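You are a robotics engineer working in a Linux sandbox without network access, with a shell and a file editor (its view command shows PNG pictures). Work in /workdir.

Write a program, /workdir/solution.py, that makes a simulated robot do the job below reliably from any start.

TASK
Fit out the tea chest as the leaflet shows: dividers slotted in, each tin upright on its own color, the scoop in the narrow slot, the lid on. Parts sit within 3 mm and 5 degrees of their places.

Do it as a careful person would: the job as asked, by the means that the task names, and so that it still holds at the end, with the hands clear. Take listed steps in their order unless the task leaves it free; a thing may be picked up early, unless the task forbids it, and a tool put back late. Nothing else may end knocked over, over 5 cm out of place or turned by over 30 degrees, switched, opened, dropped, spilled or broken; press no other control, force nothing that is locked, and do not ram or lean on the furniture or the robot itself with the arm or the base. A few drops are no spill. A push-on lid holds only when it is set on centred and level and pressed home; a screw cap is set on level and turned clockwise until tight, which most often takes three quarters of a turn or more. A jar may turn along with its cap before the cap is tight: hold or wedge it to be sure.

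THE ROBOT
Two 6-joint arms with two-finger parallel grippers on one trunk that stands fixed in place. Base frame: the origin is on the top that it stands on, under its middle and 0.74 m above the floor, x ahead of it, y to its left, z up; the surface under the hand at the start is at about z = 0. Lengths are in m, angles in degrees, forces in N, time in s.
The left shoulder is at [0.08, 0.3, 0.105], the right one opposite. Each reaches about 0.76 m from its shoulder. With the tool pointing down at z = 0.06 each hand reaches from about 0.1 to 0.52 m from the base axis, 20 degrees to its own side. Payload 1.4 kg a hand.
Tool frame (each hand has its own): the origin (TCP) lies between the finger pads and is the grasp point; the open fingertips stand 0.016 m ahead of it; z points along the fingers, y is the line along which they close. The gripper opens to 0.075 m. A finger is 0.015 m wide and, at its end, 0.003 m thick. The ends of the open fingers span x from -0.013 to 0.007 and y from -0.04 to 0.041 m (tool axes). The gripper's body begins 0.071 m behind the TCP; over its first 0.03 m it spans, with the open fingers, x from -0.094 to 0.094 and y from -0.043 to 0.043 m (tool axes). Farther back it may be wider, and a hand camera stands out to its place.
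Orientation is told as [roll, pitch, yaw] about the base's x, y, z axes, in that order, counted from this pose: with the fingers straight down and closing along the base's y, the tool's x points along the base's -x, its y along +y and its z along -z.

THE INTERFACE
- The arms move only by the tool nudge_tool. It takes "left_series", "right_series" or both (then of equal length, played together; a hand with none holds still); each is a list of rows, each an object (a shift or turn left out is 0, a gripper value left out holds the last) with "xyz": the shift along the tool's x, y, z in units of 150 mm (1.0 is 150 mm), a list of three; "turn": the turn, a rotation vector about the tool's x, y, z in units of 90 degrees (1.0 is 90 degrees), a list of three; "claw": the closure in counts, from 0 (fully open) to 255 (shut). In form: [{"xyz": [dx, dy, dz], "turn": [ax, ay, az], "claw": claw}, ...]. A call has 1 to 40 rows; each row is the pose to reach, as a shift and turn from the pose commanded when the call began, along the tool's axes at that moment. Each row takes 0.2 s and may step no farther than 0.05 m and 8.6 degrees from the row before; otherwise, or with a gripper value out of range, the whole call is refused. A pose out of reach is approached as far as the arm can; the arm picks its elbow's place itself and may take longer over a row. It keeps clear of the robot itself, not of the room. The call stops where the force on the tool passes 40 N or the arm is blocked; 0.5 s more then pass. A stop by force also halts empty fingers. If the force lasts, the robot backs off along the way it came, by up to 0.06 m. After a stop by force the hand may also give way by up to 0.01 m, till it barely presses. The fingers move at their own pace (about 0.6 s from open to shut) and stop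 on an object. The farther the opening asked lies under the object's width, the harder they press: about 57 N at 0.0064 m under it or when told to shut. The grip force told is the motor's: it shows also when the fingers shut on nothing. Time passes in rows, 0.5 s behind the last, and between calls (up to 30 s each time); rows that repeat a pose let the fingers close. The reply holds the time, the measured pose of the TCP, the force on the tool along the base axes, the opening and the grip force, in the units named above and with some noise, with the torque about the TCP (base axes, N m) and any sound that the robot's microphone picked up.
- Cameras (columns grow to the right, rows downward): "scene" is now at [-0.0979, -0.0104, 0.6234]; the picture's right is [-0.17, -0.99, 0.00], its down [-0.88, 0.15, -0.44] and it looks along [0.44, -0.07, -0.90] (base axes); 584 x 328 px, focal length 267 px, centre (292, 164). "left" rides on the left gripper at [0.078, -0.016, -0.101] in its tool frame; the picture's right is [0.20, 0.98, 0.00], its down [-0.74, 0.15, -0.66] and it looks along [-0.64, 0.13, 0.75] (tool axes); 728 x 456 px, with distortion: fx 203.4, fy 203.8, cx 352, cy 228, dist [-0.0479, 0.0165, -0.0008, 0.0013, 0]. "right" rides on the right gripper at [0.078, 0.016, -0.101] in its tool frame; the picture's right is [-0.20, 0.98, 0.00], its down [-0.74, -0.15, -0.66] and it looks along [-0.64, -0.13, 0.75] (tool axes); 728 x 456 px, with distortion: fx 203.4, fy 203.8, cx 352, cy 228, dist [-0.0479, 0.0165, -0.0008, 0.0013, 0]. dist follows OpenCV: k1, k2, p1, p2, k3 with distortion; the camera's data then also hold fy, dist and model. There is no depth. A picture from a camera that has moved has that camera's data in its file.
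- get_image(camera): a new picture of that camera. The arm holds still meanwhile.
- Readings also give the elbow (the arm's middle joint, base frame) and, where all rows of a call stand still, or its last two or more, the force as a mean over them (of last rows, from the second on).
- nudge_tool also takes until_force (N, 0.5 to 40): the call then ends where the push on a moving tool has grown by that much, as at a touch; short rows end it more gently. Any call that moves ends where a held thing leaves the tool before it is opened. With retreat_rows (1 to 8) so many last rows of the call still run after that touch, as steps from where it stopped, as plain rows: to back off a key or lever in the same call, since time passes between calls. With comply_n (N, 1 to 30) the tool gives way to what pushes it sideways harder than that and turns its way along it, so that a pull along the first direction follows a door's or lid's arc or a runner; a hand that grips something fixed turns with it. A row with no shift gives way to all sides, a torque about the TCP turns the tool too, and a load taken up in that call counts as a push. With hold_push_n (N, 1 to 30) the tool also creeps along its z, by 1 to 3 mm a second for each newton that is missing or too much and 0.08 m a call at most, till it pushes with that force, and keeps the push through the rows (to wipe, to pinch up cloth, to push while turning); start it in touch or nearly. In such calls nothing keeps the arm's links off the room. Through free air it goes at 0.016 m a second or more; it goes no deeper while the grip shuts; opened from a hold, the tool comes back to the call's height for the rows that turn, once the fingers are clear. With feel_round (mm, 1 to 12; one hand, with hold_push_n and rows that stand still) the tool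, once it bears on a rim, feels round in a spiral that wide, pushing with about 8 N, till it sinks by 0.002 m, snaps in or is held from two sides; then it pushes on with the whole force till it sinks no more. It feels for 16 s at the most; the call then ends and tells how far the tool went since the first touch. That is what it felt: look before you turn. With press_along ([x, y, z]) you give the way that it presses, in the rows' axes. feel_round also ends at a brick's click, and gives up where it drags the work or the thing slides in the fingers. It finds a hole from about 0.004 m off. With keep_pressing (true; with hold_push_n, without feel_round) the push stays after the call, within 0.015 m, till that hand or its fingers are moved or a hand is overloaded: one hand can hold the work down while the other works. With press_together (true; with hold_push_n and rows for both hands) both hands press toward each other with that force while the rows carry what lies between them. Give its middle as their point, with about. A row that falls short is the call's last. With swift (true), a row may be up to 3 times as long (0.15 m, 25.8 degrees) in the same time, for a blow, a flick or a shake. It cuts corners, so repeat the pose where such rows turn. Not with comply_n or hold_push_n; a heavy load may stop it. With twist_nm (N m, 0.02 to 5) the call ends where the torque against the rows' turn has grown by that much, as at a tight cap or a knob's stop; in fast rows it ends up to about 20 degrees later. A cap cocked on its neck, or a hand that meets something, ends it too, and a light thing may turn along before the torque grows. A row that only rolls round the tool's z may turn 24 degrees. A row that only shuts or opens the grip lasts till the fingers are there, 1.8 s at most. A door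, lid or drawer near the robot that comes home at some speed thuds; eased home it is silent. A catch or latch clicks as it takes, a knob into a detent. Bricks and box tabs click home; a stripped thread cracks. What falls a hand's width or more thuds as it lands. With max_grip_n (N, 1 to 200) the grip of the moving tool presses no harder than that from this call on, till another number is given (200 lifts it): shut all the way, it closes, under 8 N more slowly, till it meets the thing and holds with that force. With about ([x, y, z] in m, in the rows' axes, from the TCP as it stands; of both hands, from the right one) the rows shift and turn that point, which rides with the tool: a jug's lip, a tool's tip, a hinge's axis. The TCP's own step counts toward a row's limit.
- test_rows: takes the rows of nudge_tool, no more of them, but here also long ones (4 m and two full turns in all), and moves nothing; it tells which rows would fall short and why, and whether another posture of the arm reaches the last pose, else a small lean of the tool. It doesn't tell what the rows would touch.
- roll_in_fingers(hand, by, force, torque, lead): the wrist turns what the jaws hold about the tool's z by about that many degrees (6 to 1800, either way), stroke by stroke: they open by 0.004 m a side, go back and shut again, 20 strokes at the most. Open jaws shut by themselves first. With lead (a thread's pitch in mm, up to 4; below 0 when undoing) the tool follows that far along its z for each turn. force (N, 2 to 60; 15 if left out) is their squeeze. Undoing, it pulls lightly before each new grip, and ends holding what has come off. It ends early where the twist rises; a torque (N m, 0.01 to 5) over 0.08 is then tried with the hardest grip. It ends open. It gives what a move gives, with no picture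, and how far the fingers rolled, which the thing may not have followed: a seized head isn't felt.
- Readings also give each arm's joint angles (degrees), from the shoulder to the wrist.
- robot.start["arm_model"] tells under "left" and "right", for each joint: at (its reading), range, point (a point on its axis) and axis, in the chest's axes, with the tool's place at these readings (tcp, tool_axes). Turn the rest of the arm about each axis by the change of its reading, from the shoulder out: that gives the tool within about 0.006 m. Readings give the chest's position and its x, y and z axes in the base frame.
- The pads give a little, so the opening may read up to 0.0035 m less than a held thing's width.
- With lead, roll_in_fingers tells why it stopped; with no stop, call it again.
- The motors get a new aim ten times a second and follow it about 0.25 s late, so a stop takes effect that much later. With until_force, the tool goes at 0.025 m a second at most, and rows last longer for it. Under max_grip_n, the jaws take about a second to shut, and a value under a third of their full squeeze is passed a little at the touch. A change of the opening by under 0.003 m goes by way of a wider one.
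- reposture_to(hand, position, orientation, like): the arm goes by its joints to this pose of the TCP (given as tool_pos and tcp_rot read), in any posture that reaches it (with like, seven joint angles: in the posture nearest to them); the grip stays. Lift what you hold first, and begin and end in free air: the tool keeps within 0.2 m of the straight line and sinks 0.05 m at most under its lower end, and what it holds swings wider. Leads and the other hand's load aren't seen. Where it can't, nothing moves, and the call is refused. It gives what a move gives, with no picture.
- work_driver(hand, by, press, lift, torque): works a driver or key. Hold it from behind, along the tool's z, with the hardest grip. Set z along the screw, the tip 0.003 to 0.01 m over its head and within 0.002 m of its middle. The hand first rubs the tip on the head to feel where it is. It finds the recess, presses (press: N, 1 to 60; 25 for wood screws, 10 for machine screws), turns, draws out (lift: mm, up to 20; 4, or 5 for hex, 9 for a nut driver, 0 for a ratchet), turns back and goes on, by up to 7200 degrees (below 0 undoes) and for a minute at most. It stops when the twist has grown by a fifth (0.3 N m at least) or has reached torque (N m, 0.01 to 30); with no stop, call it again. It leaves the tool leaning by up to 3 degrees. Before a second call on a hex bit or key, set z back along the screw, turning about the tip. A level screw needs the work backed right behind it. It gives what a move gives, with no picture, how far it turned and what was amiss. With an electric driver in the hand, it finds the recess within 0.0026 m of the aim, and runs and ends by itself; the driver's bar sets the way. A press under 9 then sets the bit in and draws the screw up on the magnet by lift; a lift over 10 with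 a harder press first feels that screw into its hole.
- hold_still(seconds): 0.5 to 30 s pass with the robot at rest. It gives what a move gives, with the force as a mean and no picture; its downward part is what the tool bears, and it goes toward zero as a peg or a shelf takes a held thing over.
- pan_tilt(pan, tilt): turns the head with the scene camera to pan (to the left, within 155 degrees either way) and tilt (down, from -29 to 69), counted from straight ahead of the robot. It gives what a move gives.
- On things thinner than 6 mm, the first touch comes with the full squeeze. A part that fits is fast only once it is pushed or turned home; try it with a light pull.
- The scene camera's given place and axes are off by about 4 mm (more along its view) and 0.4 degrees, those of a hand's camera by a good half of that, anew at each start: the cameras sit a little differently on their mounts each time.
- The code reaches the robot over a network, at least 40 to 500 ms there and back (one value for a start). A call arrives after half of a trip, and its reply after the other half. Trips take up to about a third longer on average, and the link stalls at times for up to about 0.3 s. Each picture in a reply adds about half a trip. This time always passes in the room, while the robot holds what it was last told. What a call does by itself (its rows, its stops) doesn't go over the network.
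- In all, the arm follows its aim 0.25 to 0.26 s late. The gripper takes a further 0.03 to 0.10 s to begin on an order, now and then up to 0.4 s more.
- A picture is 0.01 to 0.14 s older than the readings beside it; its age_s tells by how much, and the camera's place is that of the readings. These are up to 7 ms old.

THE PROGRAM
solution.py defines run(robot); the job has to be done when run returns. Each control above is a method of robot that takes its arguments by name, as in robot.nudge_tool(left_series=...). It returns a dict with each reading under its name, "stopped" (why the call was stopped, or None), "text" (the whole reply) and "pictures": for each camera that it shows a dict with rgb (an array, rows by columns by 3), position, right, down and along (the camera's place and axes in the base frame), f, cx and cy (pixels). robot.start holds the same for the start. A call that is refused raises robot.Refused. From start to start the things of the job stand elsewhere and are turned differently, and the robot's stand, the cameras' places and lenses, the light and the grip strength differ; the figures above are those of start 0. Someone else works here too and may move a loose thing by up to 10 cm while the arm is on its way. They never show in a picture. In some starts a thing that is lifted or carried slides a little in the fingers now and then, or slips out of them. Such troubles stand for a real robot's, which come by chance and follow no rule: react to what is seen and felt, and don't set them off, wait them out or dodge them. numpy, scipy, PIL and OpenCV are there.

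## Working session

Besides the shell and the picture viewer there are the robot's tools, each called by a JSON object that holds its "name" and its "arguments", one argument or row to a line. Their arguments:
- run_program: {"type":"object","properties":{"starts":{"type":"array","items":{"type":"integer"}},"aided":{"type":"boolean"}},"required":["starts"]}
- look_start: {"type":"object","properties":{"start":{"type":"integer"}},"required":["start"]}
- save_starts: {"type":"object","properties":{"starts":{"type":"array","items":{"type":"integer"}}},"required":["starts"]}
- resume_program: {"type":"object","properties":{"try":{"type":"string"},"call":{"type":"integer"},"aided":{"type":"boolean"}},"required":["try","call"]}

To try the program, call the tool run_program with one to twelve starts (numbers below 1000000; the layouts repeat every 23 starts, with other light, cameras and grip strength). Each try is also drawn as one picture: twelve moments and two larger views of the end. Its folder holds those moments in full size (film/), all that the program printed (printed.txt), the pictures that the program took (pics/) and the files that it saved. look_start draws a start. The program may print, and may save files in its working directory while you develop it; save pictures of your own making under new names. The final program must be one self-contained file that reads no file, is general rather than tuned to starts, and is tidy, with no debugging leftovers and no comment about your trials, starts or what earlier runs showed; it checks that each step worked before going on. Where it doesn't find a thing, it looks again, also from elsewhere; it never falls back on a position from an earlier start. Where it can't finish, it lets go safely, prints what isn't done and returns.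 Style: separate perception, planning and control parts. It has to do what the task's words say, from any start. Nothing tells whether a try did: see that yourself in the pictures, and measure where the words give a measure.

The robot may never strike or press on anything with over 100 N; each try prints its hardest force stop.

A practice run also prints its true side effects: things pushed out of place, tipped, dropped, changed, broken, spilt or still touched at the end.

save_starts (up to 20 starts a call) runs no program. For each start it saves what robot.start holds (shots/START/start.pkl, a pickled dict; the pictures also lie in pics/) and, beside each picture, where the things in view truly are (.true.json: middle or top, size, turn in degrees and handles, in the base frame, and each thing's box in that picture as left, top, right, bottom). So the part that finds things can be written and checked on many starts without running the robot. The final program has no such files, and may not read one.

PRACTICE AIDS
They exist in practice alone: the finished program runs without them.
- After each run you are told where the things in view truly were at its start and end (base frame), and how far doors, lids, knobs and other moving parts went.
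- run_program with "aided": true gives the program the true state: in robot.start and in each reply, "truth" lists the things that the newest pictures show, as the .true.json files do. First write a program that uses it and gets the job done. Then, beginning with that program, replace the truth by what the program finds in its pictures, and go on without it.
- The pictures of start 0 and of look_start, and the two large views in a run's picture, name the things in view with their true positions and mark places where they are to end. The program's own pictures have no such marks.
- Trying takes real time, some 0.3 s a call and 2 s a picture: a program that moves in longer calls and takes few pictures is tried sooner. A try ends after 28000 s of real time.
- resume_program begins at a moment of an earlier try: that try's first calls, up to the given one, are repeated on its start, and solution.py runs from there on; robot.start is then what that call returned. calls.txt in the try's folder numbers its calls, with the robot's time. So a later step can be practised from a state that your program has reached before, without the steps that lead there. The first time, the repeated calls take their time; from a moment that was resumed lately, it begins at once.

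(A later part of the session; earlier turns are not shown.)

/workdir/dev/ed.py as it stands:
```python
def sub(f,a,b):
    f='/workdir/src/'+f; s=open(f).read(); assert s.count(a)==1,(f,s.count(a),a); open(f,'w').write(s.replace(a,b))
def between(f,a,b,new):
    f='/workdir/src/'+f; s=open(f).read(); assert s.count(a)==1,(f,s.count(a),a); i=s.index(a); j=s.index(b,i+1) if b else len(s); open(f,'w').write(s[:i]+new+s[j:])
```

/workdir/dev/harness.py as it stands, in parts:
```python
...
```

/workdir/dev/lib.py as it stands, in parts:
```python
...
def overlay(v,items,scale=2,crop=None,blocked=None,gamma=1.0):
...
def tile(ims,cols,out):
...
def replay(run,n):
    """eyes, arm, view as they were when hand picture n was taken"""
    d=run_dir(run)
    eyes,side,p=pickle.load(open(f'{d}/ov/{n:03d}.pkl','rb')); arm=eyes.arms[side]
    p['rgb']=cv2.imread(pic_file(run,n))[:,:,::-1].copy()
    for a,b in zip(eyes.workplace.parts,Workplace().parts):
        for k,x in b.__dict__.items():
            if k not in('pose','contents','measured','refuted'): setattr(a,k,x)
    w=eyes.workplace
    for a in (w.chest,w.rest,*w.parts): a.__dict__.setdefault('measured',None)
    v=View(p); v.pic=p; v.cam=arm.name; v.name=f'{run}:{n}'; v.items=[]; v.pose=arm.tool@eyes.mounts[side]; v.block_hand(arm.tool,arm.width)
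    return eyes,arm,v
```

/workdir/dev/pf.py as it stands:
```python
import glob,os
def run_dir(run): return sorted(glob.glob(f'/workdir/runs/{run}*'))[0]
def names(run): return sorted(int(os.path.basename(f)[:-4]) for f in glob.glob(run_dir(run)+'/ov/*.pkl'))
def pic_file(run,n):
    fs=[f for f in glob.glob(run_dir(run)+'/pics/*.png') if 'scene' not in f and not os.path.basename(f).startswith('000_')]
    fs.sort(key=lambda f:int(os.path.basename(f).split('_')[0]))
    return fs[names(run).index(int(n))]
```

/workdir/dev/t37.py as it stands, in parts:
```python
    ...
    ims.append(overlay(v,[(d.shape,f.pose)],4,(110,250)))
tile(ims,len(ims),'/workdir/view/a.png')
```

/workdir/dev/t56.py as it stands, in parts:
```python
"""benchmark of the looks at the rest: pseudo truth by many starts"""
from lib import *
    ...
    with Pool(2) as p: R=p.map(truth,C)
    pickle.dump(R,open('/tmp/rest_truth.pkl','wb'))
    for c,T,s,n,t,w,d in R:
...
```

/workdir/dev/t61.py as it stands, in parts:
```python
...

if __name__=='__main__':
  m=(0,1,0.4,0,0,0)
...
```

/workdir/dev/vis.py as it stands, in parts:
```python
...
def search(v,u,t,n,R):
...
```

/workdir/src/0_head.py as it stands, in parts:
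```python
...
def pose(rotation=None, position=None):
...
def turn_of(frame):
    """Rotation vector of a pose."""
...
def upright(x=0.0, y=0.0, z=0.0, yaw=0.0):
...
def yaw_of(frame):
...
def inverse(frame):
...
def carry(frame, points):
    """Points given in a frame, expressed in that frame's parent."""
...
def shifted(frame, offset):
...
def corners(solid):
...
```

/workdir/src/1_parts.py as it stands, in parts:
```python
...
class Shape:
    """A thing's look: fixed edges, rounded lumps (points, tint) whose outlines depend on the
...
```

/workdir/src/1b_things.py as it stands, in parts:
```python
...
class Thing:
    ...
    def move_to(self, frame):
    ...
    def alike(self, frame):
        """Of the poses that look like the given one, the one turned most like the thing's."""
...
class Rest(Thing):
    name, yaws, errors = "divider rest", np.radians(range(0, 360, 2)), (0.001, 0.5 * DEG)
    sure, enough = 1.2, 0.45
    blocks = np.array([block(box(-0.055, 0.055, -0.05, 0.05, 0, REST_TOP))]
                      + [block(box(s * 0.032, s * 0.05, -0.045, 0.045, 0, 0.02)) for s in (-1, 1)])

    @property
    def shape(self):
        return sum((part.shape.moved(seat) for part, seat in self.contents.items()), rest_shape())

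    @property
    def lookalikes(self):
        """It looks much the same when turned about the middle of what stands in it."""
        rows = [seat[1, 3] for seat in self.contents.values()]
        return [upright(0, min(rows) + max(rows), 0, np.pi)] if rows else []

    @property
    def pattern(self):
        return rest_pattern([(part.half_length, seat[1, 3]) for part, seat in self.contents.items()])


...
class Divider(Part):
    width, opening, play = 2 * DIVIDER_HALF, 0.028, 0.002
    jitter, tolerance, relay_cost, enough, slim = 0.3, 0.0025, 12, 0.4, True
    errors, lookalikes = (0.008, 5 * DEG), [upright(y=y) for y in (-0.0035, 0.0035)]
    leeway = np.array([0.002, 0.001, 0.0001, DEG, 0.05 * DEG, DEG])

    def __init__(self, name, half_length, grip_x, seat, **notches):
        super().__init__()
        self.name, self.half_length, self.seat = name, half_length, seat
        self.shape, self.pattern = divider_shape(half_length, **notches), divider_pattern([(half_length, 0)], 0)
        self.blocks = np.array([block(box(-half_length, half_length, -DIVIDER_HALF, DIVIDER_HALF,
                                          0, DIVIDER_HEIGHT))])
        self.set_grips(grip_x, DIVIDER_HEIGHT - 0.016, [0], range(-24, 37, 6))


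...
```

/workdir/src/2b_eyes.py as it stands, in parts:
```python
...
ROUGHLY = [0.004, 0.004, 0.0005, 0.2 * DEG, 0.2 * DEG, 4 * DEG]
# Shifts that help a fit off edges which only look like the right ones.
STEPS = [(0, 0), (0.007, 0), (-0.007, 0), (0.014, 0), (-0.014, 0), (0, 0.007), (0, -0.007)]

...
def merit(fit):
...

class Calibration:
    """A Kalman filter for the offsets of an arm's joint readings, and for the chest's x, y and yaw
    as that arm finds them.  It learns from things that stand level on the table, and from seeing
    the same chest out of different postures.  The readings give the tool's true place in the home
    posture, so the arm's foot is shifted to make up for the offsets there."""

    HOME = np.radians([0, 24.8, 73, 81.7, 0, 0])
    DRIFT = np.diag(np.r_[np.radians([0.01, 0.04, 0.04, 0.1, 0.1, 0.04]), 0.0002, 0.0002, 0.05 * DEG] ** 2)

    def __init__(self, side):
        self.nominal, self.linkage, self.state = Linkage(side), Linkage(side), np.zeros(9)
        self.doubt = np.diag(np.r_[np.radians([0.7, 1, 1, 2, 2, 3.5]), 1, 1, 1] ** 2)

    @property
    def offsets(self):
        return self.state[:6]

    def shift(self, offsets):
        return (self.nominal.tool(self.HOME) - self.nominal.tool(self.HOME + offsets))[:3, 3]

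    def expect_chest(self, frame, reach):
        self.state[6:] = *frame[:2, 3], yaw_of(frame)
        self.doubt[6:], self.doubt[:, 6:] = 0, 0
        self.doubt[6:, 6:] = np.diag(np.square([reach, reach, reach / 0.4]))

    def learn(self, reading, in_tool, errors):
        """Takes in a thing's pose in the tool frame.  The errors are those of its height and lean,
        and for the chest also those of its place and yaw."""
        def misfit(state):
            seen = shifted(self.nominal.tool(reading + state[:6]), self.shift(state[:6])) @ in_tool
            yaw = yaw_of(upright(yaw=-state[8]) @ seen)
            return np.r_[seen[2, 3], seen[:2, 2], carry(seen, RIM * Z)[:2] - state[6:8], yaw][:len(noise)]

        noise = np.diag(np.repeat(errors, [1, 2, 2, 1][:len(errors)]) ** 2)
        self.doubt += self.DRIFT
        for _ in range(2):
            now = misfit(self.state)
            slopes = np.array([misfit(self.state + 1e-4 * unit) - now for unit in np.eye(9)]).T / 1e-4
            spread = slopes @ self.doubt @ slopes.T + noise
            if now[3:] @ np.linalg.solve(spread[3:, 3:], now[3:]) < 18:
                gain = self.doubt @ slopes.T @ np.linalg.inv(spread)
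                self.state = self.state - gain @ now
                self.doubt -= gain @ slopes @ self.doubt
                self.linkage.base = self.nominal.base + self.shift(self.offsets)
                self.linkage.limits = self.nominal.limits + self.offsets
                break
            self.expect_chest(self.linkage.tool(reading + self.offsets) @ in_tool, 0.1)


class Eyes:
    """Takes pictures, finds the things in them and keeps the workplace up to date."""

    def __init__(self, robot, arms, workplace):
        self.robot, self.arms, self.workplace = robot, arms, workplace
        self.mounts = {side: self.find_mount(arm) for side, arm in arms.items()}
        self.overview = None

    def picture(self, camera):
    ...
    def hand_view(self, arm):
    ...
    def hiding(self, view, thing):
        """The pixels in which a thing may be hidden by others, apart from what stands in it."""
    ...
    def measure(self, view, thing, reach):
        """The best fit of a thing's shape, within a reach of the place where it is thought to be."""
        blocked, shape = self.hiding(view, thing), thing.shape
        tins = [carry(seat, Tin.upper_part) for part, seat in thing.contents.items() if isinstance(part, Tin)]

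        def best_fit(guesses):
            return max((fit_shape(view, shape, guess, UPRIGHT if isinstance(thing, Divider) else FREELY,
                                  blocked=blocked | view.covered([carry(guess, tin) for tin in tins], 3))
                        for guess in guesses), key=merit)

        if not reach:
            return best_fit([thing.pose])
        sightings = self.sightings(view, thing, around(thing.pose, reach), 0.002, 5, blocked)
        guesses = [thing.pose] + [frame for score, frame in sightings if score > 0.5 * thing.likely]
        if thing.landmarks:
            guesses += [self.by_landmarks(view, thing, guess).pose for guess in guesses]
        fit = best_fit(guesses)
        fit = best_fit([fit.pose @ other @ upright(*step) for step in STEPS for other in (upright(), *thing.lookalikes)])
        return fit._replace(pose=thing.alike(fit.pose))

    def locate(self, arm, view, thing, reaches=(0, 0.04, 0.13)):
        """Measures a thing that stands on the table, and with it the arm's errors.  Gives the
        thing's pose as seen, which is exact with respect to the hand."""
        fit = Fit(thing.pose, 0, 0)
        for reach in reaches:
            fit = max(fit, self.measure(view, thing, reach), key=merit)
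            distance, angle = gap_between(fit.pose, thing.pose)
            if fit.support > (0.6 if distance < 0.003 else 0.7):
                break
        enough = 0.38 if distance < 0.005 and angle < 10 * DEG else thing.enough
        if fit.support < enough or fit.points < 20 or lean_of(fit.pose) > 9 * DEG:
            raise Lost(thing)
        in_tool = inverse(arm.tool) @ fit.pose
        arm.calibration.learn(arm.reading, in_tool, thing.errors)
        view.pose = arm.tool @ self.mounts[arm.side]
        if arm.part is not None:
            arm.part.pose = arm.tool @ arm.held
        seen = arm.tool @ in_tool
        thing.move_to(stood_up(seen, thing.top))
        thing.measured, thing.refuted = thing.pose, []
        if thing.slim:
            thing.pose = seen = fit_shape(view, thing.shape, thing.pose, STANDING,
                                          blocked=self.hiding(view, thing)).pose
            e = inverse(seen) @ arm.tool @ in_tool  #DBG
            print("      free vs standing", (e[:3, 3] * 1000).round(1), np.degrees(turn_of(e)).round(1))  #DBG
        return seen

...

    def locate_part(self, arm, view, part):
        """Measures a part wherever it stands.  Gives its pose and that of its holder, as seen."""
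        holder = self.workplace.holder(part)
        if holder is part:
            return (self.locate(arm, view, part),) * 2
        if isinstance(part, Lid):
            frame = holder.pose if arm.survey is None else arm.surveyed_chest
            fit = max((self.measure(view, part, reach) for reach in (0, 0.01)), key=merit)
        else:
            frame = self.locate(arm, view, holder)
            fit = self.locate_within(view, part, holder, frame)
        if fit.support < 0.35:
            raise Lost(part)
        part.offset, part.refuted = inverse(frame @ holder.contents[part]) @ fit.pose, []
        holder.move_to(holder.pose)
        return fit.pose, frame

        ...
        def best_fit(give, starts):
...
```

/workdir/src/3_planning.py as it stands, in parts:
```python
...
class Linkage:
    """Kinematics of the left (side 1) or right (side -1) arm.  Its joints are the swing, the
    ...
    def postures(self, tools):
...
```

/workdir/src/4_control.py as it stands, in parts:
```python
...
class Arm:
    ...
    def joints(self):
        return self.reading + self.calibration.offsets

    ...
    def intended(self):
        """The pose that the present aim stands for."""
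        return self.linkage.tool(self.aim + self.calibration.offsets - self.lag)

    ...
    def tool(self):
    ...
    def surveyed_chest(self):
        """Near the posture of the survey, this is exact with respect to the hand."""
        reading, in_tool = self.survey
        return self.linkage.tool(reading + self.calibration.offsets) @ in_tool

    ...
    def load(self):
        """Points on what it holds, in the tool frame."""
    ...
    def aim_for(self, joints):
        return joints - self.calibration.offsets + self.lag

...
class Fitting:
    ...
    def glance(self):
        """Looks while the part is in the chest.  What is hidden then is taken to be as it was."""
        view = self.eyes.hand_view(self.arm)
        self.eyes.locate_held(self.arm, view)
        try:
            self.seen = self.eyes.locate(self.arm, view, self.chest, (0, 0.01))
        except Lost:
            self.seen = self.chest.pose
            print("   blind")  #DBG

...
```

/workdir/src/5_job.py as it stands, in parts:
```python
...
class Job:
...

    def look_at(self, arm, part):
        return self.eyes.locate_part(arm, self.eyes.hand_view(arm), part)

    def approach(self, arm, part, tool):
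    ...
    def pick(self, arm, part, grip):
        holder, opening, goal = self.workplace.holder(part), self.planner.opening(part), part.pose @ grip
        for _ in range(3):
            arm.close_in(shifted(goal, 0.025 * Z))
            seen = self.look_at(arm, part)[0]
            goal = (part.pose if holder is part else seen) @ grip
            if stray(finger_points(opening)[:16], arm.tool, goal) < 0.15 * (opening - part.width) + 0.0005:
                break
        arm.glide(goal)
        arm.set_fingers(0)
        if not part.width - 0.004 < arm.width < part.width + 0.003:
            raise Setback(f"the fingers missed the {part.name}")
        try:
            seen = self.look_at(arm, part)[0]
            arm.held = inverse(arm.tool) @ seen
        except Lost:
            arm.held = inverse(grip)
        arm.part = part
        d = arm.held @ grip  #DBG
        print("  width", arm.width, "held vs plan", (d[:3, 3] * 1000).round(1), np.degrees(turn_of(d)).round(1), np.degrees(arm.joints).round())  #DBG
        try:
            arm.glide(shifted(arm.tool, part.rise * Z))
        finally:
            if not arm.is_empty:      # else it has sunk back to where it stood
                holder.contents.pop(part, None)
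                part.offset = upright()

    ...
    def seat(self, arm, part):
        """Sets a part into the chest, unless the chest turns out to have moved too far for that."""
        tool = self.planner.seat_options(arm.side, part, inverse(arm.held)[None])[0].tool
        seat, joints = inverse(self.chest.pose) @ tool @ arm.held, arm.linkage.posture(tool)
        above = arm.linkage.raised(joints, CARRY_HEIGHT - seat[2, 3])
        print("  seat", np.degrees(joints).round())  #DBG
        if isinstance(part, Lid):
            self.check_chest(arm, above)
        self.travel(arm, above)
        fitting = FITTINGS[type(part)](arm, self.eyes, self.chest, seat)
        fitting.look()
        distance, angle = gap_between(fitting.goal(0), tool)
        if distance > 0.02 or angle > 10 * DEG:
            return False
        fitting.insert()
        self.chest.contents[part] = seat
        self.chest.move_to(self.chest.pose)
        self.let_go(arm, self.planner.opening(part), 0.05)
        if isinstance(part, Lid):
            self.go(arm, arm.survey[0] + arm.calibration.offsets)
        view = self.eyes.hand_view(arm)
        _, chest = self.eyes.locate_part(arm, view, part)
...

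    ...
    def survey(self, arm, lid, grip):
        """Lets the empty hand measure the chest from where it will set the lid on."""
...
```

```bash
cd /workdir/dev; cat > /tmp/e.py <<'E'
from ed import *
between('2b_eyes.py','class Calibration:','class Eyes:','''class Calibration:
    """A Kalman filter for the errors of an arm's joint readings (an offset each, and a sag that
    grows with the way from the home posture), and for the chest's x, y and yaw as that arm finds
    them.  It learns from things that stand level on the table, and from seeing the same chest out
    of different postures.  The readings give the tool's true place in the home posture, so the
    arm's foot is shifted to make up for the offsets there."""

    HOME = np.radians([0, 24.8, 73, 81.7, 0, 0])
    SAG, SAG_DOUBT = np.array([0, 0.018, 0.009, 0.009, 0, 0]), np.array([0, 0.016, 0.011, 0.02, 0, 0])
    DRIFT = np.diag(np.r_[np.radians([0.01, 0.04, 0.04, 0.1, 0.1, 0.04]), np.zeros(6), 0.0002, 0.0002, 0.05 * DEG] ** 2)

    def __init__(self, side):
        self.nominal, self.linkage = Linkage(side), Linkage(side)
        self.state = np.r_[np.zeros(6), self.SAG, np.zeros(3)]
        self.doubt = np.diag(np.r_[np.radians([0.7, 1, 1, 2, 2, 3.5]), self.SAG_DOUBT, 1, 1, 1] ** 2)

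    def joints(self, reading, state=None):
        state = self.state if state is None else state
        return reading + state[:6] + state[6:12] * (reading - self.HOME)

    def reading(self, joints):
        return self.HOME + (joints - self.HOME - self.state[:6]) / (1 + self.state[6:12])

    def shift(self, state):
        return (self.nominal.tool(self.HOME) - self.nominal.tool(self.HOME + state[:6]))[:3, 3]

    def expect_chest(self, frame, reach):
        self.state[12:] = *frame[:2, 3], yaw_of(frame)
        self.doubt[12:], self.doubt[:, 12:] = 0, 0
        self.doubt[12:, 12:] = np.diag(np.square([reach, reach, reach / 0.4]))

    def learn(self, reading, in_tool, errors):
        """Takes in a thing's pose in the tool frame.  The errors are those of its height and lean,
        and for the chest also those of its place and yaw."""
        def misfit(state):
            seen = shifted(self.nominal.tool(self.joints(reading, state)), self.shift(state)) @ in_tool
            yaw = yaw_of(upright(yaw=-state[14]) @ seen)
            return np.r_[seen[2, 3], seen[:2, 2], carry(seen, RIM * Z)[:2] - state[12:14], yaw][:len(noise)]

        noise = np.diag(np.repeat(errors, [1, 2, 2, 1][:len(errors)]) ** 2)
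        self.doubt += self.DRIFT
        for _ in range(2):
            now = misfit(self.state)
            slopes = np.array([misfit(self.state + 1e-4 * unit) - now for unit in np.eye(len(self.state))]).T / 1e-4
            spread = slopes @ self.doubt @ slopes.T + noise
            if now[3:] @ np.linalg.solve(spread[3:, 3:], now[3:]) < 18:
                gain = self.doubt @ slopes.T @ np.linalg.inv(spread)
                self.state = self.state - gain @ now
                self.doubt -= gain @ slopes @ self.doubt
                self.linkage.base = self.nominal.base + self.shift(self.state)
                self.linkage.limits = self.joints(self.nominal.limits)
                break
            self.expect_chest(self.linkage.tool(self.joints(reading)) @ in_tool, 0.1)


''')
sub('4_control.py','return self.reading + self.calibration.offsets','return self.calibration.joints(self.reading)')
sub('4_control.py','self.linkage.tool(self.aim + self.calibration.offsets - self.lag)','self.linkage.tool(self.calibration.joints(self.aim - self.lag))')
sub('4_control.py','self.linkage.tool(reading + self.calibration.offsets)','self.linkage.tool(self.calibration.joints(reading))')
sub('4_control.py','return joints - self.calibration.offsets + self.lag','return self.calibration.reading(joints) + self.lag')
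sub('5_job.py','arm.survey[0] + arm.calibration.offsets','arm.calibration.joints(arm.survey[0])')
E
PYTHONPATH=. python3 /tmp/e.py; grep -n "offsets" ../src/*; python3 - <<'E'
s=open('/workdir/dev/lib.py').read()
s=s.replace("    w=eyes.workplace\n    for a in (w.chest","""    for a in eyes.arms.values():
        c=a.calibration
        if len(c.state)==9:
            k=[0,1,2,3,4,5,12,13,14]; st=np.zeros(15); st[k]=c.state; D=Calibration(a.side).doubt; D[np.ix_(k,k)]=c.doubt; c.state,c.doubt=st,D
    w=eyes.workplace
    for a in (w.chest""")
open('/workdir/dev/lib.py','w').write(s)
E
cat > t62.py <<'E'
"""benchmark of the looks at the rest"""
from lib import *
import io,contextlib,time
from multiprocessing import Pool
R=pickle.load(open('/tmp/rest_truth.pkl','rb'))
hard=[r for r in R if r[2]<0.68 or r[4]>20 or np.linalg.norm(r[6][:3,3])>0.007]
def one(a):
    k,(c,T,s,n,t,w,d)=a
    e,a,v=replay(c[0],c[1]); r=e.workplace.rest; rng=np.random.default_rng(k)
    if k>=1000: r.move_to(r.pose@upright(*(rng.normal(size=2)*0.005),0,rng.normal()*2*DEG)); a.linkage.base=a.linkage.base+rng.normal()*0.003*Z; v.pose=a.tool@e.mounts[a.side]
    fits=[]; m0=e.measure
    def m(*x): fits.append(m0(*x)); return fits[-1]
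    e.measure=m; t0=time.process_time()
    try:
        with contextlib.redirect_stdout(io.StringIO()): e.locate(a,v,r)
        lost=False
    except Lost: lost=True
    f=max(fits,key=merit)
    return c,k,lost,f.support,int(f.points),s,n,merit(f)/(n*s*s),time.process_time()-t0
if __name__=='__main__':
    with Pool(2) as p: O=p.map(one,list(enumerate(hard))+list(enumerate(hard,1000)))
    for o in O:
        if o[2] or o[7]<0.8: print(o[0],o[1]>=1000,'LOST' if o[2] else '',f'{o[3]:.2f} {o[4]} best {o[5]:.2f} {o[6]}')
    print(len(O),'bad',sum(o[7]<0.8 for o in O),'lost',sum(o[2] for o in O),'time',np.mean([o[8] for o in O]).round(2))
E
time python3 t62.py
```

```text
../src/2_perception.py:175:    offsets = steps[best] + 0.25 * np.clip((a - c) / np.minimum(a - 2 * b + c, -1e-9), -1, 1)
../src/2_perception.py:177:    return here + offsets[:, None] * normal, normal, contrast / light
../src/2b_eyes.py:36:    arm's foot is shifted to make up for the offsets there."""multiprocessing.pool.RemoteTraceback: 
"""
Traceback (most recent call last):
  File "/workdir/dev/t62.py", line 15, in one
    with contextlib.redirect_stdout(io.StringIO()): e.locate(a,v,r)
                                                    ~~~~~~~~^^^^^^^
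  File "/workdir/src/2b_eyes.py", line 243, in locate
    arm.calibration.learn(arm.reading, in_tool, thing.errors)
    ~~~~~~~~~~~~~~~~~~~~~^^^^^^^^^^^^^^^^^^^^^^^^^^^^^^^^^^^^
  File "/workdir/src/2b_eyes.py", line 81, in learn
    self.linkage.limits = self.joints(self.nominal.limits)
                                      ^^^^^^^^^^^^^^^^^^^
AttributeError: 'Linkage' object has no attribute 'limits'
"""

The above exception was the direct cause of the following exception:

Traceback (most recent call last):
  File "/workdir/dev/t62.py", line 21, in <module>
    with Pool(2) as p: O=p.map(one,list(enumerate(hard))+list(enumerate(hard,1000)))
                         ~~~~~^^^^^^^^^^^^^^^^^^^^^^^^^^^^^^^^^^^^^^^^^^^^^^^^^^^^^^
AttributeError: 'Linkage' object has no attribute 'limits'

real	0m38.245s
user	1m14.627s
sys	0m0.216s
```

```bash
cd /workdir/dev; python3 - <<'E'
s=open('/workdir/dev/lib.py').read()
s=s.replace("        c=a.calibration\n","        c=a.calibration\n        for L in (c.nominal,c.linkage):\n            for k,x in Linkage(a.side).__dict__.items(): L.__dict__.setdefault(k,x)\n")
open('/workdir/dev/lib.py','w').write(s)
E
time python3 t62.py
```

```text
('038_start85', 73, 0.62) False  0.65 227 best 0.72 248
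('038_start85', 75, 0.61) False  0.61 220 best 0.72 240
('038_start85', 78, 0.57) False  0.57 125 best 0.75 153
('038_start86', 39, 0.56) False  0.70 322 best 0.91 395
('042_start126', 13, 0.31) False  0.51 396 best 0.73 511
('042_start126', 192, 0.26) False  0.53 191 best 0.80 375
('042_start126', 194, 0.3) False LOST 0.31 207 best 0.80 323
('043_start162', 174, 0.38) False  0.57 194 best 0.76 254
('043_start165', 179, 0.25) False  0.54 126 best 0.71 251
('043_start165', 192, 0.52) False  0.52 195 best 0.82 274
('043_start165', 194, 0.39) False LOST 0.44 167 best 0.75 257
('043_start165', 207, 0.52) False  0.54 208 best 0.80 269
('043_start165', 211, 0.58) False  0.58 199 best 0.80 277
('043_start165', 214, 0.49) False  0.55 117 best 0.71 151
('043_start169', 172, 0.51) False  0.51 115 best 0.58 138
('043_start171', 178, 0.27) False  0.64 232 best 0.74 252
('043_start172', 171, 0.44) False  0.67 219 best 0.76 249
('043_start172', 176, 0.58) False  0.58 134 best 0.72 215
('043_start177', 113, 0.2) False LOST 0.37 168 best 0.40 145
('043_start177', 131, 0.4) False LOST 0.41 150 best 0.54 173
('043_start177', 180, 0.27) False LOST 0.44 156 best 0.63 211
('043_start177', 193, 0.44) False  0.44 140 best 0.64 206
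('043_start177', 195, 0.51) False  0.51 174 best 0.63 213
('043_start177', 198, 0.41) False  0.48 116 best 0.57 116
('038_start70', 48, 0.35) True  0.65 264 best 0.91 398
('038_start85', 15, 0.69) True  0.63 481 best 0.70 496
('038_start85', 75, 0.61) True  0.53 110 best 0.72 240
('038_start85', 78, 0.57) True  0.50 99 best 0.75 153
('038_start91', 38, 0.43) True  0.46 169 best 0.81 315
('038_start91', 43, 0.56) True  0.47 132 best 0.58 168
('042_start126', 192, 0.26) True LOST 0.45 288 best 0.80 375
('042_start126', 194, 0.3) True LOST 0.30 186 best 0.80 323
('043_start165', 115, 0.16) True LOST 0.41 142 best 0.49 194
('043_start165', 179, 0.25) True  0.52 208 best 0.71 251
('043_start165', 192, 0.52) True  0.52 196 best 0.82 274
('043_start165', 194, 0.39) True  0.46 165 best 0.75 257
('043_start165', 207, 0.52) True  0.61 203 best 0.80 269
('043_start165', 209, 0.4) True  0.67 232 best 0.77 253
('043_start165', 211, 0.58) True  0.47 189 best 0.80 277
('043_start165', 214, 0.49) True  0.50 106 best 0.71 151
('043_start169', 167, 0.48) True  0.55 166 best 0.64 211
('043_start169', 172, 0.51) True  0.50 119 best 0.58 138
('043_start172', 107, 0.19) True LOST 0.26 150 best 0.71 351
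('043_start172', 171, 0.44) True  0.64 222 best 0.76 249
('043_start172', 176, 0.58) True  0.63 142 best 0.72 215
('043_start177', 18, 0.68) True  0.62 331 best 0.69 352
('043_start177', 113, 0.2) True LOST 0.37 166 best 0.40 145
('043_start177', 128, 0.54) True LOST 0.36 151 best 0.57 261
('043_start177', 180, 0.27) True LOST 0.37 128 best 0.63 211
('043_start177', 193, 0.44) True LOST 0.44 141 best 0.64 206
('043_start177', 195, 0.51) True  0.49 167 best 0.63 213
('043_start179', 188, 0.87) True  0.72 221 best 0.87 257
224 bad 50 lost 13 time 0.55
real	1m6.266s
user	2m9.089s
sys	0m0.291s
```

```bash
cd /workdir/dev; cat > /tmp/e.py <<'E'
from ed import *
sub('1b_things.py','''    sure, enough = 1.2, 0.45
''','''    sure, enough = 1.2, 0.45
    landmarks = Shape(lumps=[(corners(box(-0.055, 0.055, -0.05, 0.05, 0.0005, REST_TOP - 0.0005)), -PALE)])
''')
E
PYTHONPATH=. python3 /tmp/e.py; time python3 t62.py
```

```text
('042_start126', 13, 0.31) False  0.51 396 best 0.73 511
('042_start126', 192, 0.26) False  0.53 192 best 0.80 375
('042_start126', 194, 0.3) False LOST 0.31 207 best 0.80 323
('043_start165', 207, 0.52) False  0.72 252 best 0.80 269
('043_start169', 172, 0.51) False  0.51 115 best 0.58 138
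('043_start172', 171, 0.44) False  0.67 227 best 0.76 249
('043_start172', 176, 0.58) False  0.65 194 best 0.72 215
('043_start177', 193, 0.44) False  0.44 140 best 0.64 206
('043_start177', 195, 0.51) False  0.51 174 best 0.63 213
('043_start177', 198, 0.41) False  0.51 101 best 0.57 116
('038_start70', 14, 0.23) True LOST 0.37 296 best 0.50 369
('038_start70', 48, 0.35) True  0.66 265 best 0.91 398
('038_start85', 15, 0.69) True  0.63 481 best 0.70 496
('042_start126', 194, 0.3) True LOST 0.43 166 best 0.80 323
('042_start159', 250, 0.6) True  0.46 152 best 0.63 212
('043_start165', 115, 0.16) True LOST 0.41 142 best 0.49 194
('043_start165', 194, 0.39) True  0.66 239 best 0.75 257
('043_start165', 207, 0.52) True  0.72 252 best 0.80 269
('043_start169', 172, 0.51) True  0.47 104 best 0.58 138
('043_start171', 178, 0.27) True  0.64 235 best 0.74 252
('043_start172', 107, 0.19) True  0.46 288 best 0.71 351
('043_start172', 171, 0.44) True  0.64 222 best 0.76 249
('043_start172', 176, 0.58) True  0.55 192 best 0.72 215
('043_start177', 18, 0.68) True  0.62 331 best 0.69 352
('043_start177', 113, 0.2) True LOST 0.37 166 best 0.40 145
('043_start177', 180, 0.27) True  0.52 169 best 0.63 211
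('043_start177', 193, 0.44) True LOST 0.44 141 best 0.64 206
('043_start177', 195, 0.51) True  0.49 167 best 0.63 213
('043_start177', 198, 0.41) True  0.53 110 best 0.57 116
('043_start179', 188, 0.87) True  0.72 221 best 0.87 257
224 bad 29 lost 6 time 0.71
real	1m24.821s
user	2m44.794s
sys	0m0.229s
```

```bash
cd /workdir/dev; cat > t63.py <<'E'
from t62 import *
ims=[]
for run,n in [('042_start126',13),('042_start126',194),('043_start177',193),('043_start165',115),('043_start177',113),('043_start172',107)]:
    r=[x for x in R if x[0][:2]==(run,n)][0]; e,a,v=replay(run,n); rest=e.workplace.rest
    print(run,n,(r[6][:3,3]*1000).round(1),np.degrees(turn_of(r[6])).round(1),len(rest.contents))
    f=e.measure(v,rest,0.04)
    ims.append(overlay(v,[(rest.shape,f.pose)],2,(320,260),blocked=e.hiding(v,rest),gamma=0.7))
tile(ims,3,'/workdir/view/a.png')
E
python3 t63.py
```

```text
042_start126 13 [3.6 7.2 1.6] [ 0.   0.8 -0. ] 3
042_start126 194 [-52.4  -0.2   4.5] [-0.1 -0.5  0.1] 2
043_start177 193 [-2.7 -4.9  9.1] [-0.6 -0.5 -1.4] 1
043_start165 115 [-0.5 20.6  9. ] [  0.5  -0.2 178.4] 2
043_start177 113 [-36.1 130.1 -25.6] [-10.5  -0.7   0.4] 2
043_start172 107 [-8.4  1.9  8.7] [-0.6 -0.5  4.3] 2
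```

View /workdir/view/a.png

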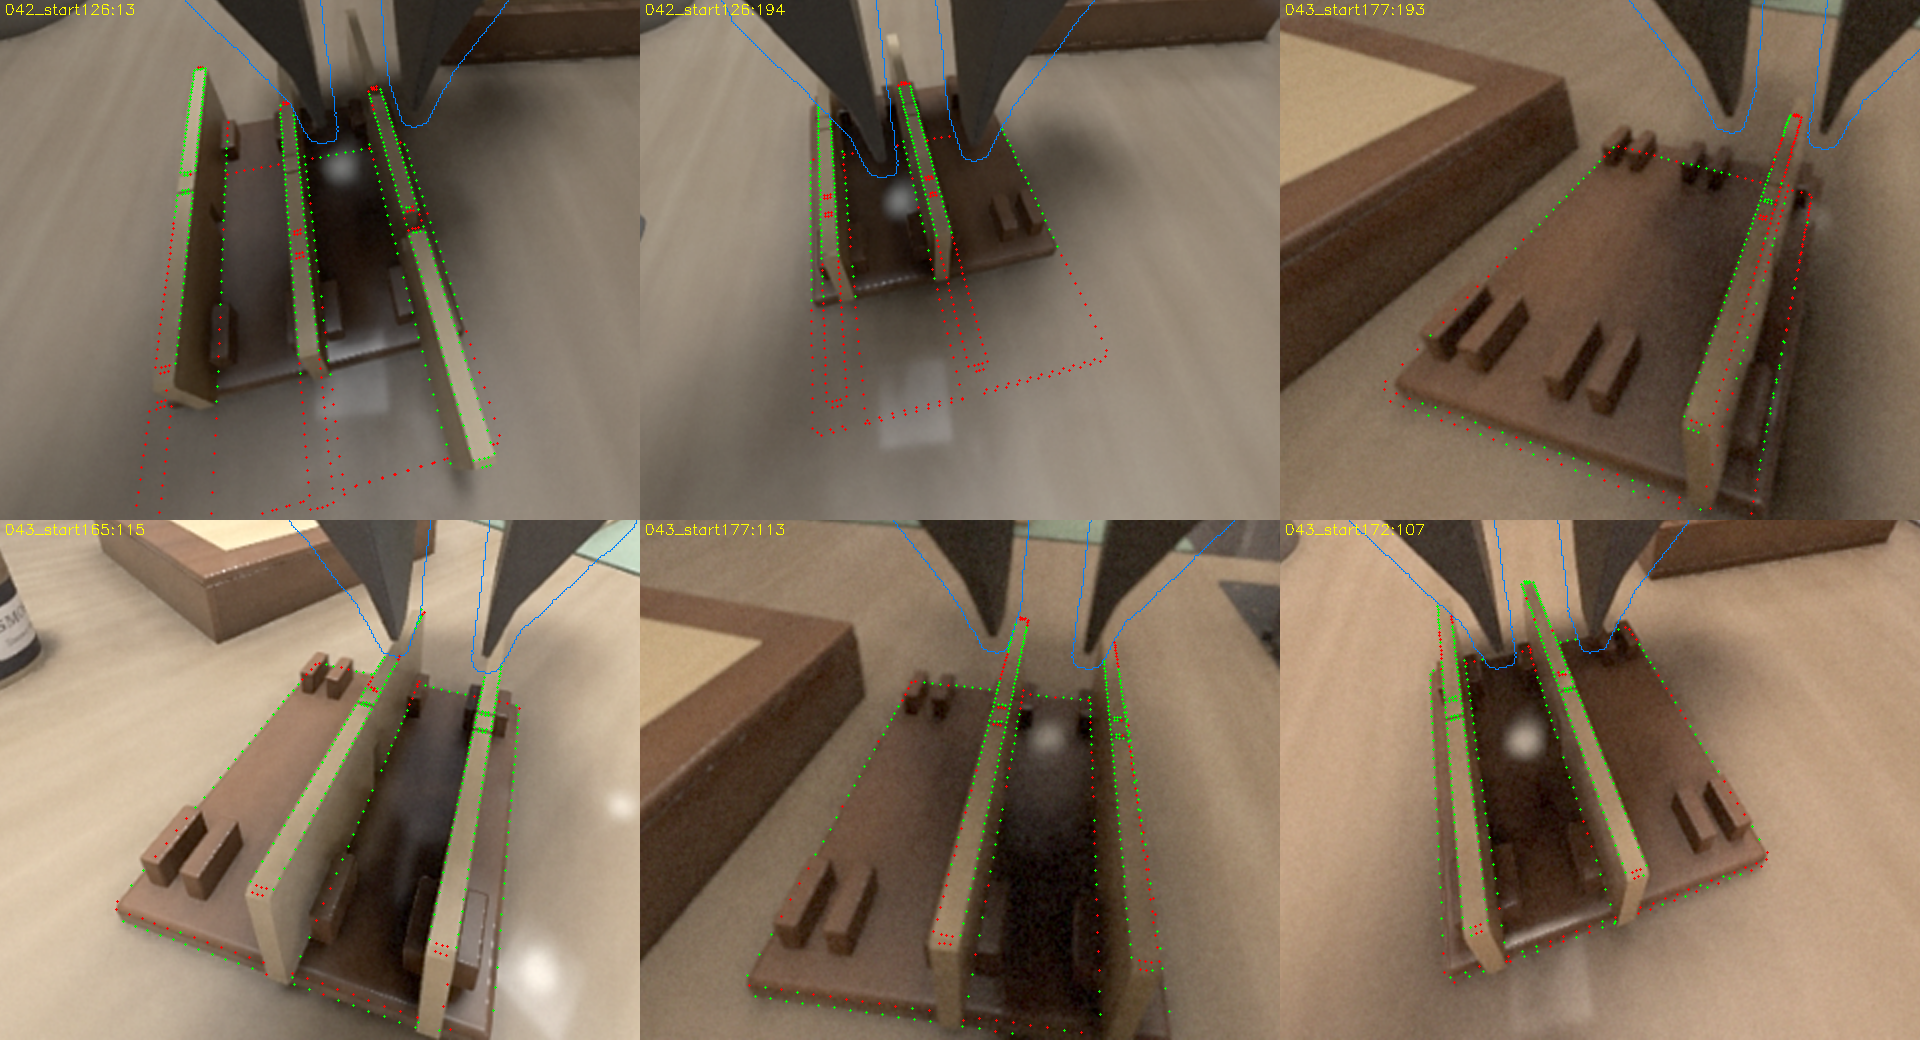

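```bash
cd /workdir/dev; cat > /tmp/e.py <<'E'
from ed import *
sub('2b_eyes.py','''        fit = best_fit(guesses)
        fit = best_fit([fit.pose @ other @ upright(*step) for step in STEPS for other in (upright(), *thing.lookalikes)])
        return fit._replace(pose=thing.alike(fit.pose))
''','''        fit = best_fit(guesses + [thing.pose @ upright(*step) for step in STEPS[1:]])
        for others in ([upright(), *thing.lookalikes], [upright()]):
            fit = best_fit([fit.pose @ other @ upright(*step) for step in STEPS for other in others])
        return fit._replace(pose=thing.alike(fit.pose))
''')
sub('2b_eyes.py','''STEPS = [(0, 0), (0.007, 0), (-0.007, 0), (0.014, 0), (-0.014, 0), (0, 0.007), (0, -0.007)]''','''STEPS = np.vstack([np.zeros(3), 0.007 * np.eye(3), -0.007 * np.eye(3), 0.014 * X, -0.014 * X])''')
E
PYTHONPATH=. python3 /tmp/e.py; time python3 t62.py
```

```text
('042_start126', 194, 0.3) False  0.49 263 best 0.80 323
('043_start165', 207, 0.52) False  0.72 252 best 0.80 269
('043_start169', 172, 0.51) False  0.51 116 best 0.58 138
('043_start172', 171, 0.44) False  0.68 229 best 0.76 249
('043_start172', 176, 0.58) False  0.69 153 best 0.72 215
('037_start79', 80, 0.63) True  0.61 148 best 0.68 152
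('038_start70', 48, 0.35) True  0.66 266 best 0.91 398
('042_start126', 194, 0.3) True  0.51 208 best 0.80 323
('042_start159', 250, 0.6) True  0.46 152 best 0.63 212
('043_start165', 115, 0.16) True LOST 0.41 142 best 0.49 194
('043_start165', 192, 0.52) True  0.75 257 best 0.82 274
('043_start165', 194, 0.39) True  0.66 239 best 0.75 257
('043_start165', 207, 0.52) True  0.73 253 best 0.80 269
('043_start169', 172, 0.51) True  0.52 116 best 0.58 138
('043_start172', 176, 0.58) True  0.60 137 best 0.72 215
('043_start177', 18, 0.68) True  0.62 331 best 0.69 352
('043_start177', 113, 0.2) True LOST 0.38 181 best 0.40 145
('043_start179', 188, 0.87) True  0.72 221 best 0.87 257
224 bad 17 lost 2 time 1.06
real	2m4.891s
user	4m3.531s
sys	0m0.219s
```

```bash
cd /workdir/dev; cat > /tmp/e.py <<'E'
from ed import *
sub('5_job.py','''            seen = self.look_at(arm, part)[0]
            goal = (part.pose if holder is part else seen) @ grip
''','''            goal = self.look_at(arm, part) @ grip
''')
sub('5_job.py','''            seen = self.look_at(arm, part)[0]
            arm.held = inverse(arm.tool) @ seen
''','''            seen = self.look_at(arm, part, NEARBY)
            arm.held = inverse(arm.tool) @ seen
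''')
sub('5_job.py','''    def look_at(self, arm, part):
        return self.eyes.locate_part(arm, self.eyes.hand_view(arm), part)
''','''    def look_at(self, arm, part, reaches=WIDELY):
        return self.eyes.locate_part(arm, self.eyes.hand_view(arm), part, reaches)[0]
''')
sub('2b_eyes.py','def locate_part(self, arm, view, part):','def locate_part(self, arm, view, part, reaches=WIDELY):')
sub('2b_eyes.py','return (self.locate(arm, view, part),) * 2','return (self.locate(arm, view, part, reaches),) * 2')
sub('2b_eyes.py','frame = self.locate(arm, view, holder)','frame = self.locate(arm, view, holder, reaches)')
sub('2b_eyes.py','for reach in (0, 0.01)), key=merit)','for reach in NEARBY), key=merit)')
sub('2b_eyes.py','reaches=(0, 0.04, 0.13)','reaches=WIDELY')
sub('2b_eyes.py','''# Shifts that help''','''# The reaches within which a thing is sought, one after another.
NEARBY, WIDELY = (0, 0.01), (0, 0.04, 0.13)
# Shifts that help''')
sub('4_control.py','self.chest, (0, 0.01))','self.chest, NEARBY)')
sub('1b_things.py','''    jitter, tolerance, relay_cost, enough, slim = 0.3, 0.0025, 12, 0.4, True
    errors, lookalikes = (0.008, 5 * DEG)''','''    jitter, tolerance, relay_cost, enough = 0.3, 0.0025, 12, 0.4
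    errors, lookalikes = (0.003, 5 * DEG)''')
E
PYTHONPATH=. python3 /tmp/e.py; cat > t64.py <<'E'
import glob,sys,re,collections,numpy as np
G=collections.defaultdict(list)
for d in sorted(glob.glob(f'/workdir/runs/{sys.argv[1]}*')):
    for l in open(d+'/trace.txt'):
        if l.startswith('=='): part=l.split()[1][:4].replace('firs','shor').replace('seco','shor')
        if l.startswith('   END'): n=0; end=l.split()[1]
        m=re.search(r'chest \[(.*?)\]',l)
        if m and (l.startswith('   line') or l.startswith('   ends')):
            c=np.array([float(x) for x in m[1].split()])
            if l.startswith('   ends'):
                v=[np.array([float(x) for x in s.split()]) for s in re.findall(r'\[(.*?)\]',l)]
                G[part,end,n,'in' if v[1][2]<-2 else 'out'].append(np.r_[np.linalg.norm(c-last),v[0],v[1]]); n+=1
            last=c
np.set_printoptions(precision=1,suppress=True,linewidth=200)
for k in sorted(G): A=np.array(G[k]); print(k,len(A),'move',A[:,0].mean().round(1),A[:,0].max().round(1),'ends',A[:,1:].mean(0),'sd',A[:,1:].std(0))
for k in sorted(G):
    if k[3]=='out' and k[2]>0: print(k); print(np.array(G[k]))
E
python3 t64.py 043
```

```text
('long', 'REV', 0, 'out') 57 move 2.8 5.3 ends [-1.4  0.2 -7.4 -0.1  0.1 13.4] sd [0.9 0.5 1.4 0.9 1.4 1.2]
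('long', 'REV', 1, 'in') 42 move 0.9 2.5 ends [-0.4  0.1 -7.7 -0.4  0.2 -3.9] sd [1.3 0.4 1.8 1.3 0.9 1.2]
('long', 'REV', 1, 'out') 15 move 0.9 3.1 ends [-0.9  0.4 -6.8 -0.7 -0.2 -1.1] sd [1.3 0.7 2.  1.3 1.1 1.3]
('long', 'REV', 2, 'in') 14 move 2.9 7.9 ends [-0.7  0.5 -6.8 -0.6 -0.3 -6.1] sd [1.3 0.8 2.  1.3 0.9 1.8]
('long', 'cam', 0, 'out') 16 move 1.6 3.1 ends [ 0.7 -0.1 -9.   1.9 -0.7 11.2] sd [0.9 0.4 1.2 0.8 0.7 1.4]
('long', 'cam', 1, 'in') 11 move 0.5 0.9 ends [ 1.4 -0.  -7.8  1.4 -0.2 -4.6] sd [0.6 0.6 1.3 0.5 0.6 1.1]
('long', 'cam', 1, 'out') 4 move 0.9 1.7 ends [ 1.3 -0.4 -5.4  1.4 -1.9 -0.6] sd [0.3 0.5 0.6 0.3 0.4 1. ]
('long', 'cam', 2, 'in') 3 move 1.0 1.3 ends [ 1.4 -0.2 -8.8  1.4 -0.1 -6.7] sd [0.6 0.7 0.7 0.5 0.8 2. ]
('shor', 'REV', 0, 'out') 63 move 2.8 6.7 ends [-1.5  0.3 -7.5  0.4  0.  13.3] sd [2.  0.6 1.4 1.8 0.9 1.9]
('shor', 'REV', 1, 'in') 50 move 1.2 6.6 ends [-0.3  0.  -7.4 -0.3 -0.  -4.1] sd [1.5 0.7 1.3 1.5 0.8 1.4]
('shor', 'REV', 1, 'out') 11 move 0.8 2.1 ends [-0.4  0.1 -7.3 -0.2 -0.6 -1.2] sd [1.1 0.5 2.1 1.1 1.  0.6]
('shor', 'REV', 2, 'in') 8 move 4.1 7.2 ends [ 0.1  0.1 -6.8  0.1  0.  -7. ] sd [1.2 0.7 0.8 1.2 0.9 1.3]
('shor', 'REV', 2, 'out') 3 move 1.2 1.5 ends [-0.2  0.7 -7.4  0.  -0.5 -0.9] sd [0.9 0.4 1.7 1.  1.  0.8]
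('shor', 'REV', 3, 'in') 2 move 1.1 1.4 ends [ 3.7 -1.6 -2.1  3.8 -3.2 -2.8] sd [3.8 1.6 2.7 3.8 2.6 0.5]
('shor', 'REV', 3, 'out') 1 move 0.4 0.4 ends [ 0.9  0.1 -9.5  1.3 -0.8  0.5] sd [0. 0. 0. 0. 0. 0.]
('shor', 'cam', 0, 'out') 21 move 1.7 3.0 ends [-0.5  0.  -8.7  1.5 -0.2 12.5] sd [1.6 0.4 1.5 1.4 0.5 1.4]
('shor', 'cam', 1, 'in') 19 move 2.3 6.8 ends [ 0.9 -0.6 -6.6  1.   0.5 -4.7] sd [1.  0.6 2.6 1.  0.7 1.4]
('shor', 'cam', 1, 'out') 1 move 4.4 4.4 ends [ 0.2 -0.8 -3.1  0.2  0.5 -1.4] sd [0. 0. 0. 0. 0. 0.]
('shor', 'cam', 2, 'in') 1 move 6.3 6.3 ends [ 0.5 -0.7 -2.4  0.6 -0.3 -3.9] sd [0. 0. 0. 0. 0. 0.]
('long', 'REV', 1, 'out')
[[  0.6  -1.1  -0.1  -4.9  -1.1  -0.7  -1.1]
 [  0.4  -1.   -0.   -5.6  -0.9  -0.7  -1.8]
 [  0.5  -0.3  -0.5  -6.1  -0.2   0.7  -1.5]
 [  0.9   0.6   1.3  -5.    0.7  -0.6  -1.6]
 [  0.5  -0.2   0.6  -9.9  -0.    0.8  -2. ]
 [  0.2   0.6   1.2  -2.7   0.6  -0.6  -0.4]
 [  1.2  -0.6   0.3  -6.   -0.5  -0.5  -1.8]
 [  0.8  -0.7   0.6  -7.1  -0.6   0.7  -2. ]
 [  0.8  -0.5   0.7  -6.2  -0.5  -0.4  -1.4]
 [  0.5   0.5  -0.1  -6.6   0.6   1.   -1.9]
 [  0.2  -1.   -1.1 -10.   -0.5  -2.3   3.2]
 [  3.   -3.7   1.1  -8.7  -3.6  -1.2  -1.5]
 [  3.1  -4.    1.2  -8.6  -3.8  -1.3  -1.2]
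 [  0.5  -1.1   0.4  -8.9  -0.9  -0.5   0.4]
 [  0.3  -0.6   0.6  -5.8  -0.5   2.6  -1.7]]
('long', 'cam', 1, 'out')
[[ 0.9  1.3 -0.6 -5.5  1.3 -1.5 -2. ]
 [ 1.7  1.5 -0.7 -6.2  1.6 -2.4 -1. ]
 [ 0.3  1.6 -0.8 -4.7  1.7 -2.2  0.3]
 [ 0.7  0.8  0.5 -5.1  0.9 -1.5  0.5]]
('shor', 'REV', 1, 'out')
[[  2.1  -0.9   0.8  -8.8  -0.7  -0.6  -1.8]
 [  0.6  -0.2  -0.4  -4.8  -0.1   0.4  -1.2]
 [  0.2  -0.5  -0.2  -5.2  -0.5  -1.7  -1.8]
 [  0.3  -0.8   0.9  -5.7  -0.7  -0.5  -1.6]
 [  1.2  -1.3   0.8 -10.4  -0.9  -0.9  -1.2]
 [  0.2  -2.9   0.2  -8.   -2.7  -1.1  -1.4]
 [  0.4   0.7  -0.5  -9.7   1.1  -1.9   0.2]
 [  0.6   0.2  -0.5  -8.1   0.5   0.9  -0.6]
 [  1.3   0.4  -0.3  -5.6   0.5   0.8  -1.8]
 [  0.5   1.5   0.4  -4.3   1.6  -2.1  -1.4]
 [  1.   -0.4  -0.5  -9.5  -0.    0.3  -0.8]]
('shor', 'REV', 2, 'out')
[[ 1.1 -1.2  0.9 -8.5 -1.  -0.1 -1.5]
 [ 1.5 -0.3  1.1 -5.  -0.3  0.5 -1.4]
 [ 1.1  1.   0.2 -8.6  1.4 -1.9  0.2]]
('shor', 'REV', 3, 'out')
[[ 0.4  0.9  0.1 -9.5  1.3 -0.8  0.5]]
('shor', 'cam', 1, 'out')
[[ 4.4  0.2 -0.8 -3.1  0.2  0.5 -1.4]]
```

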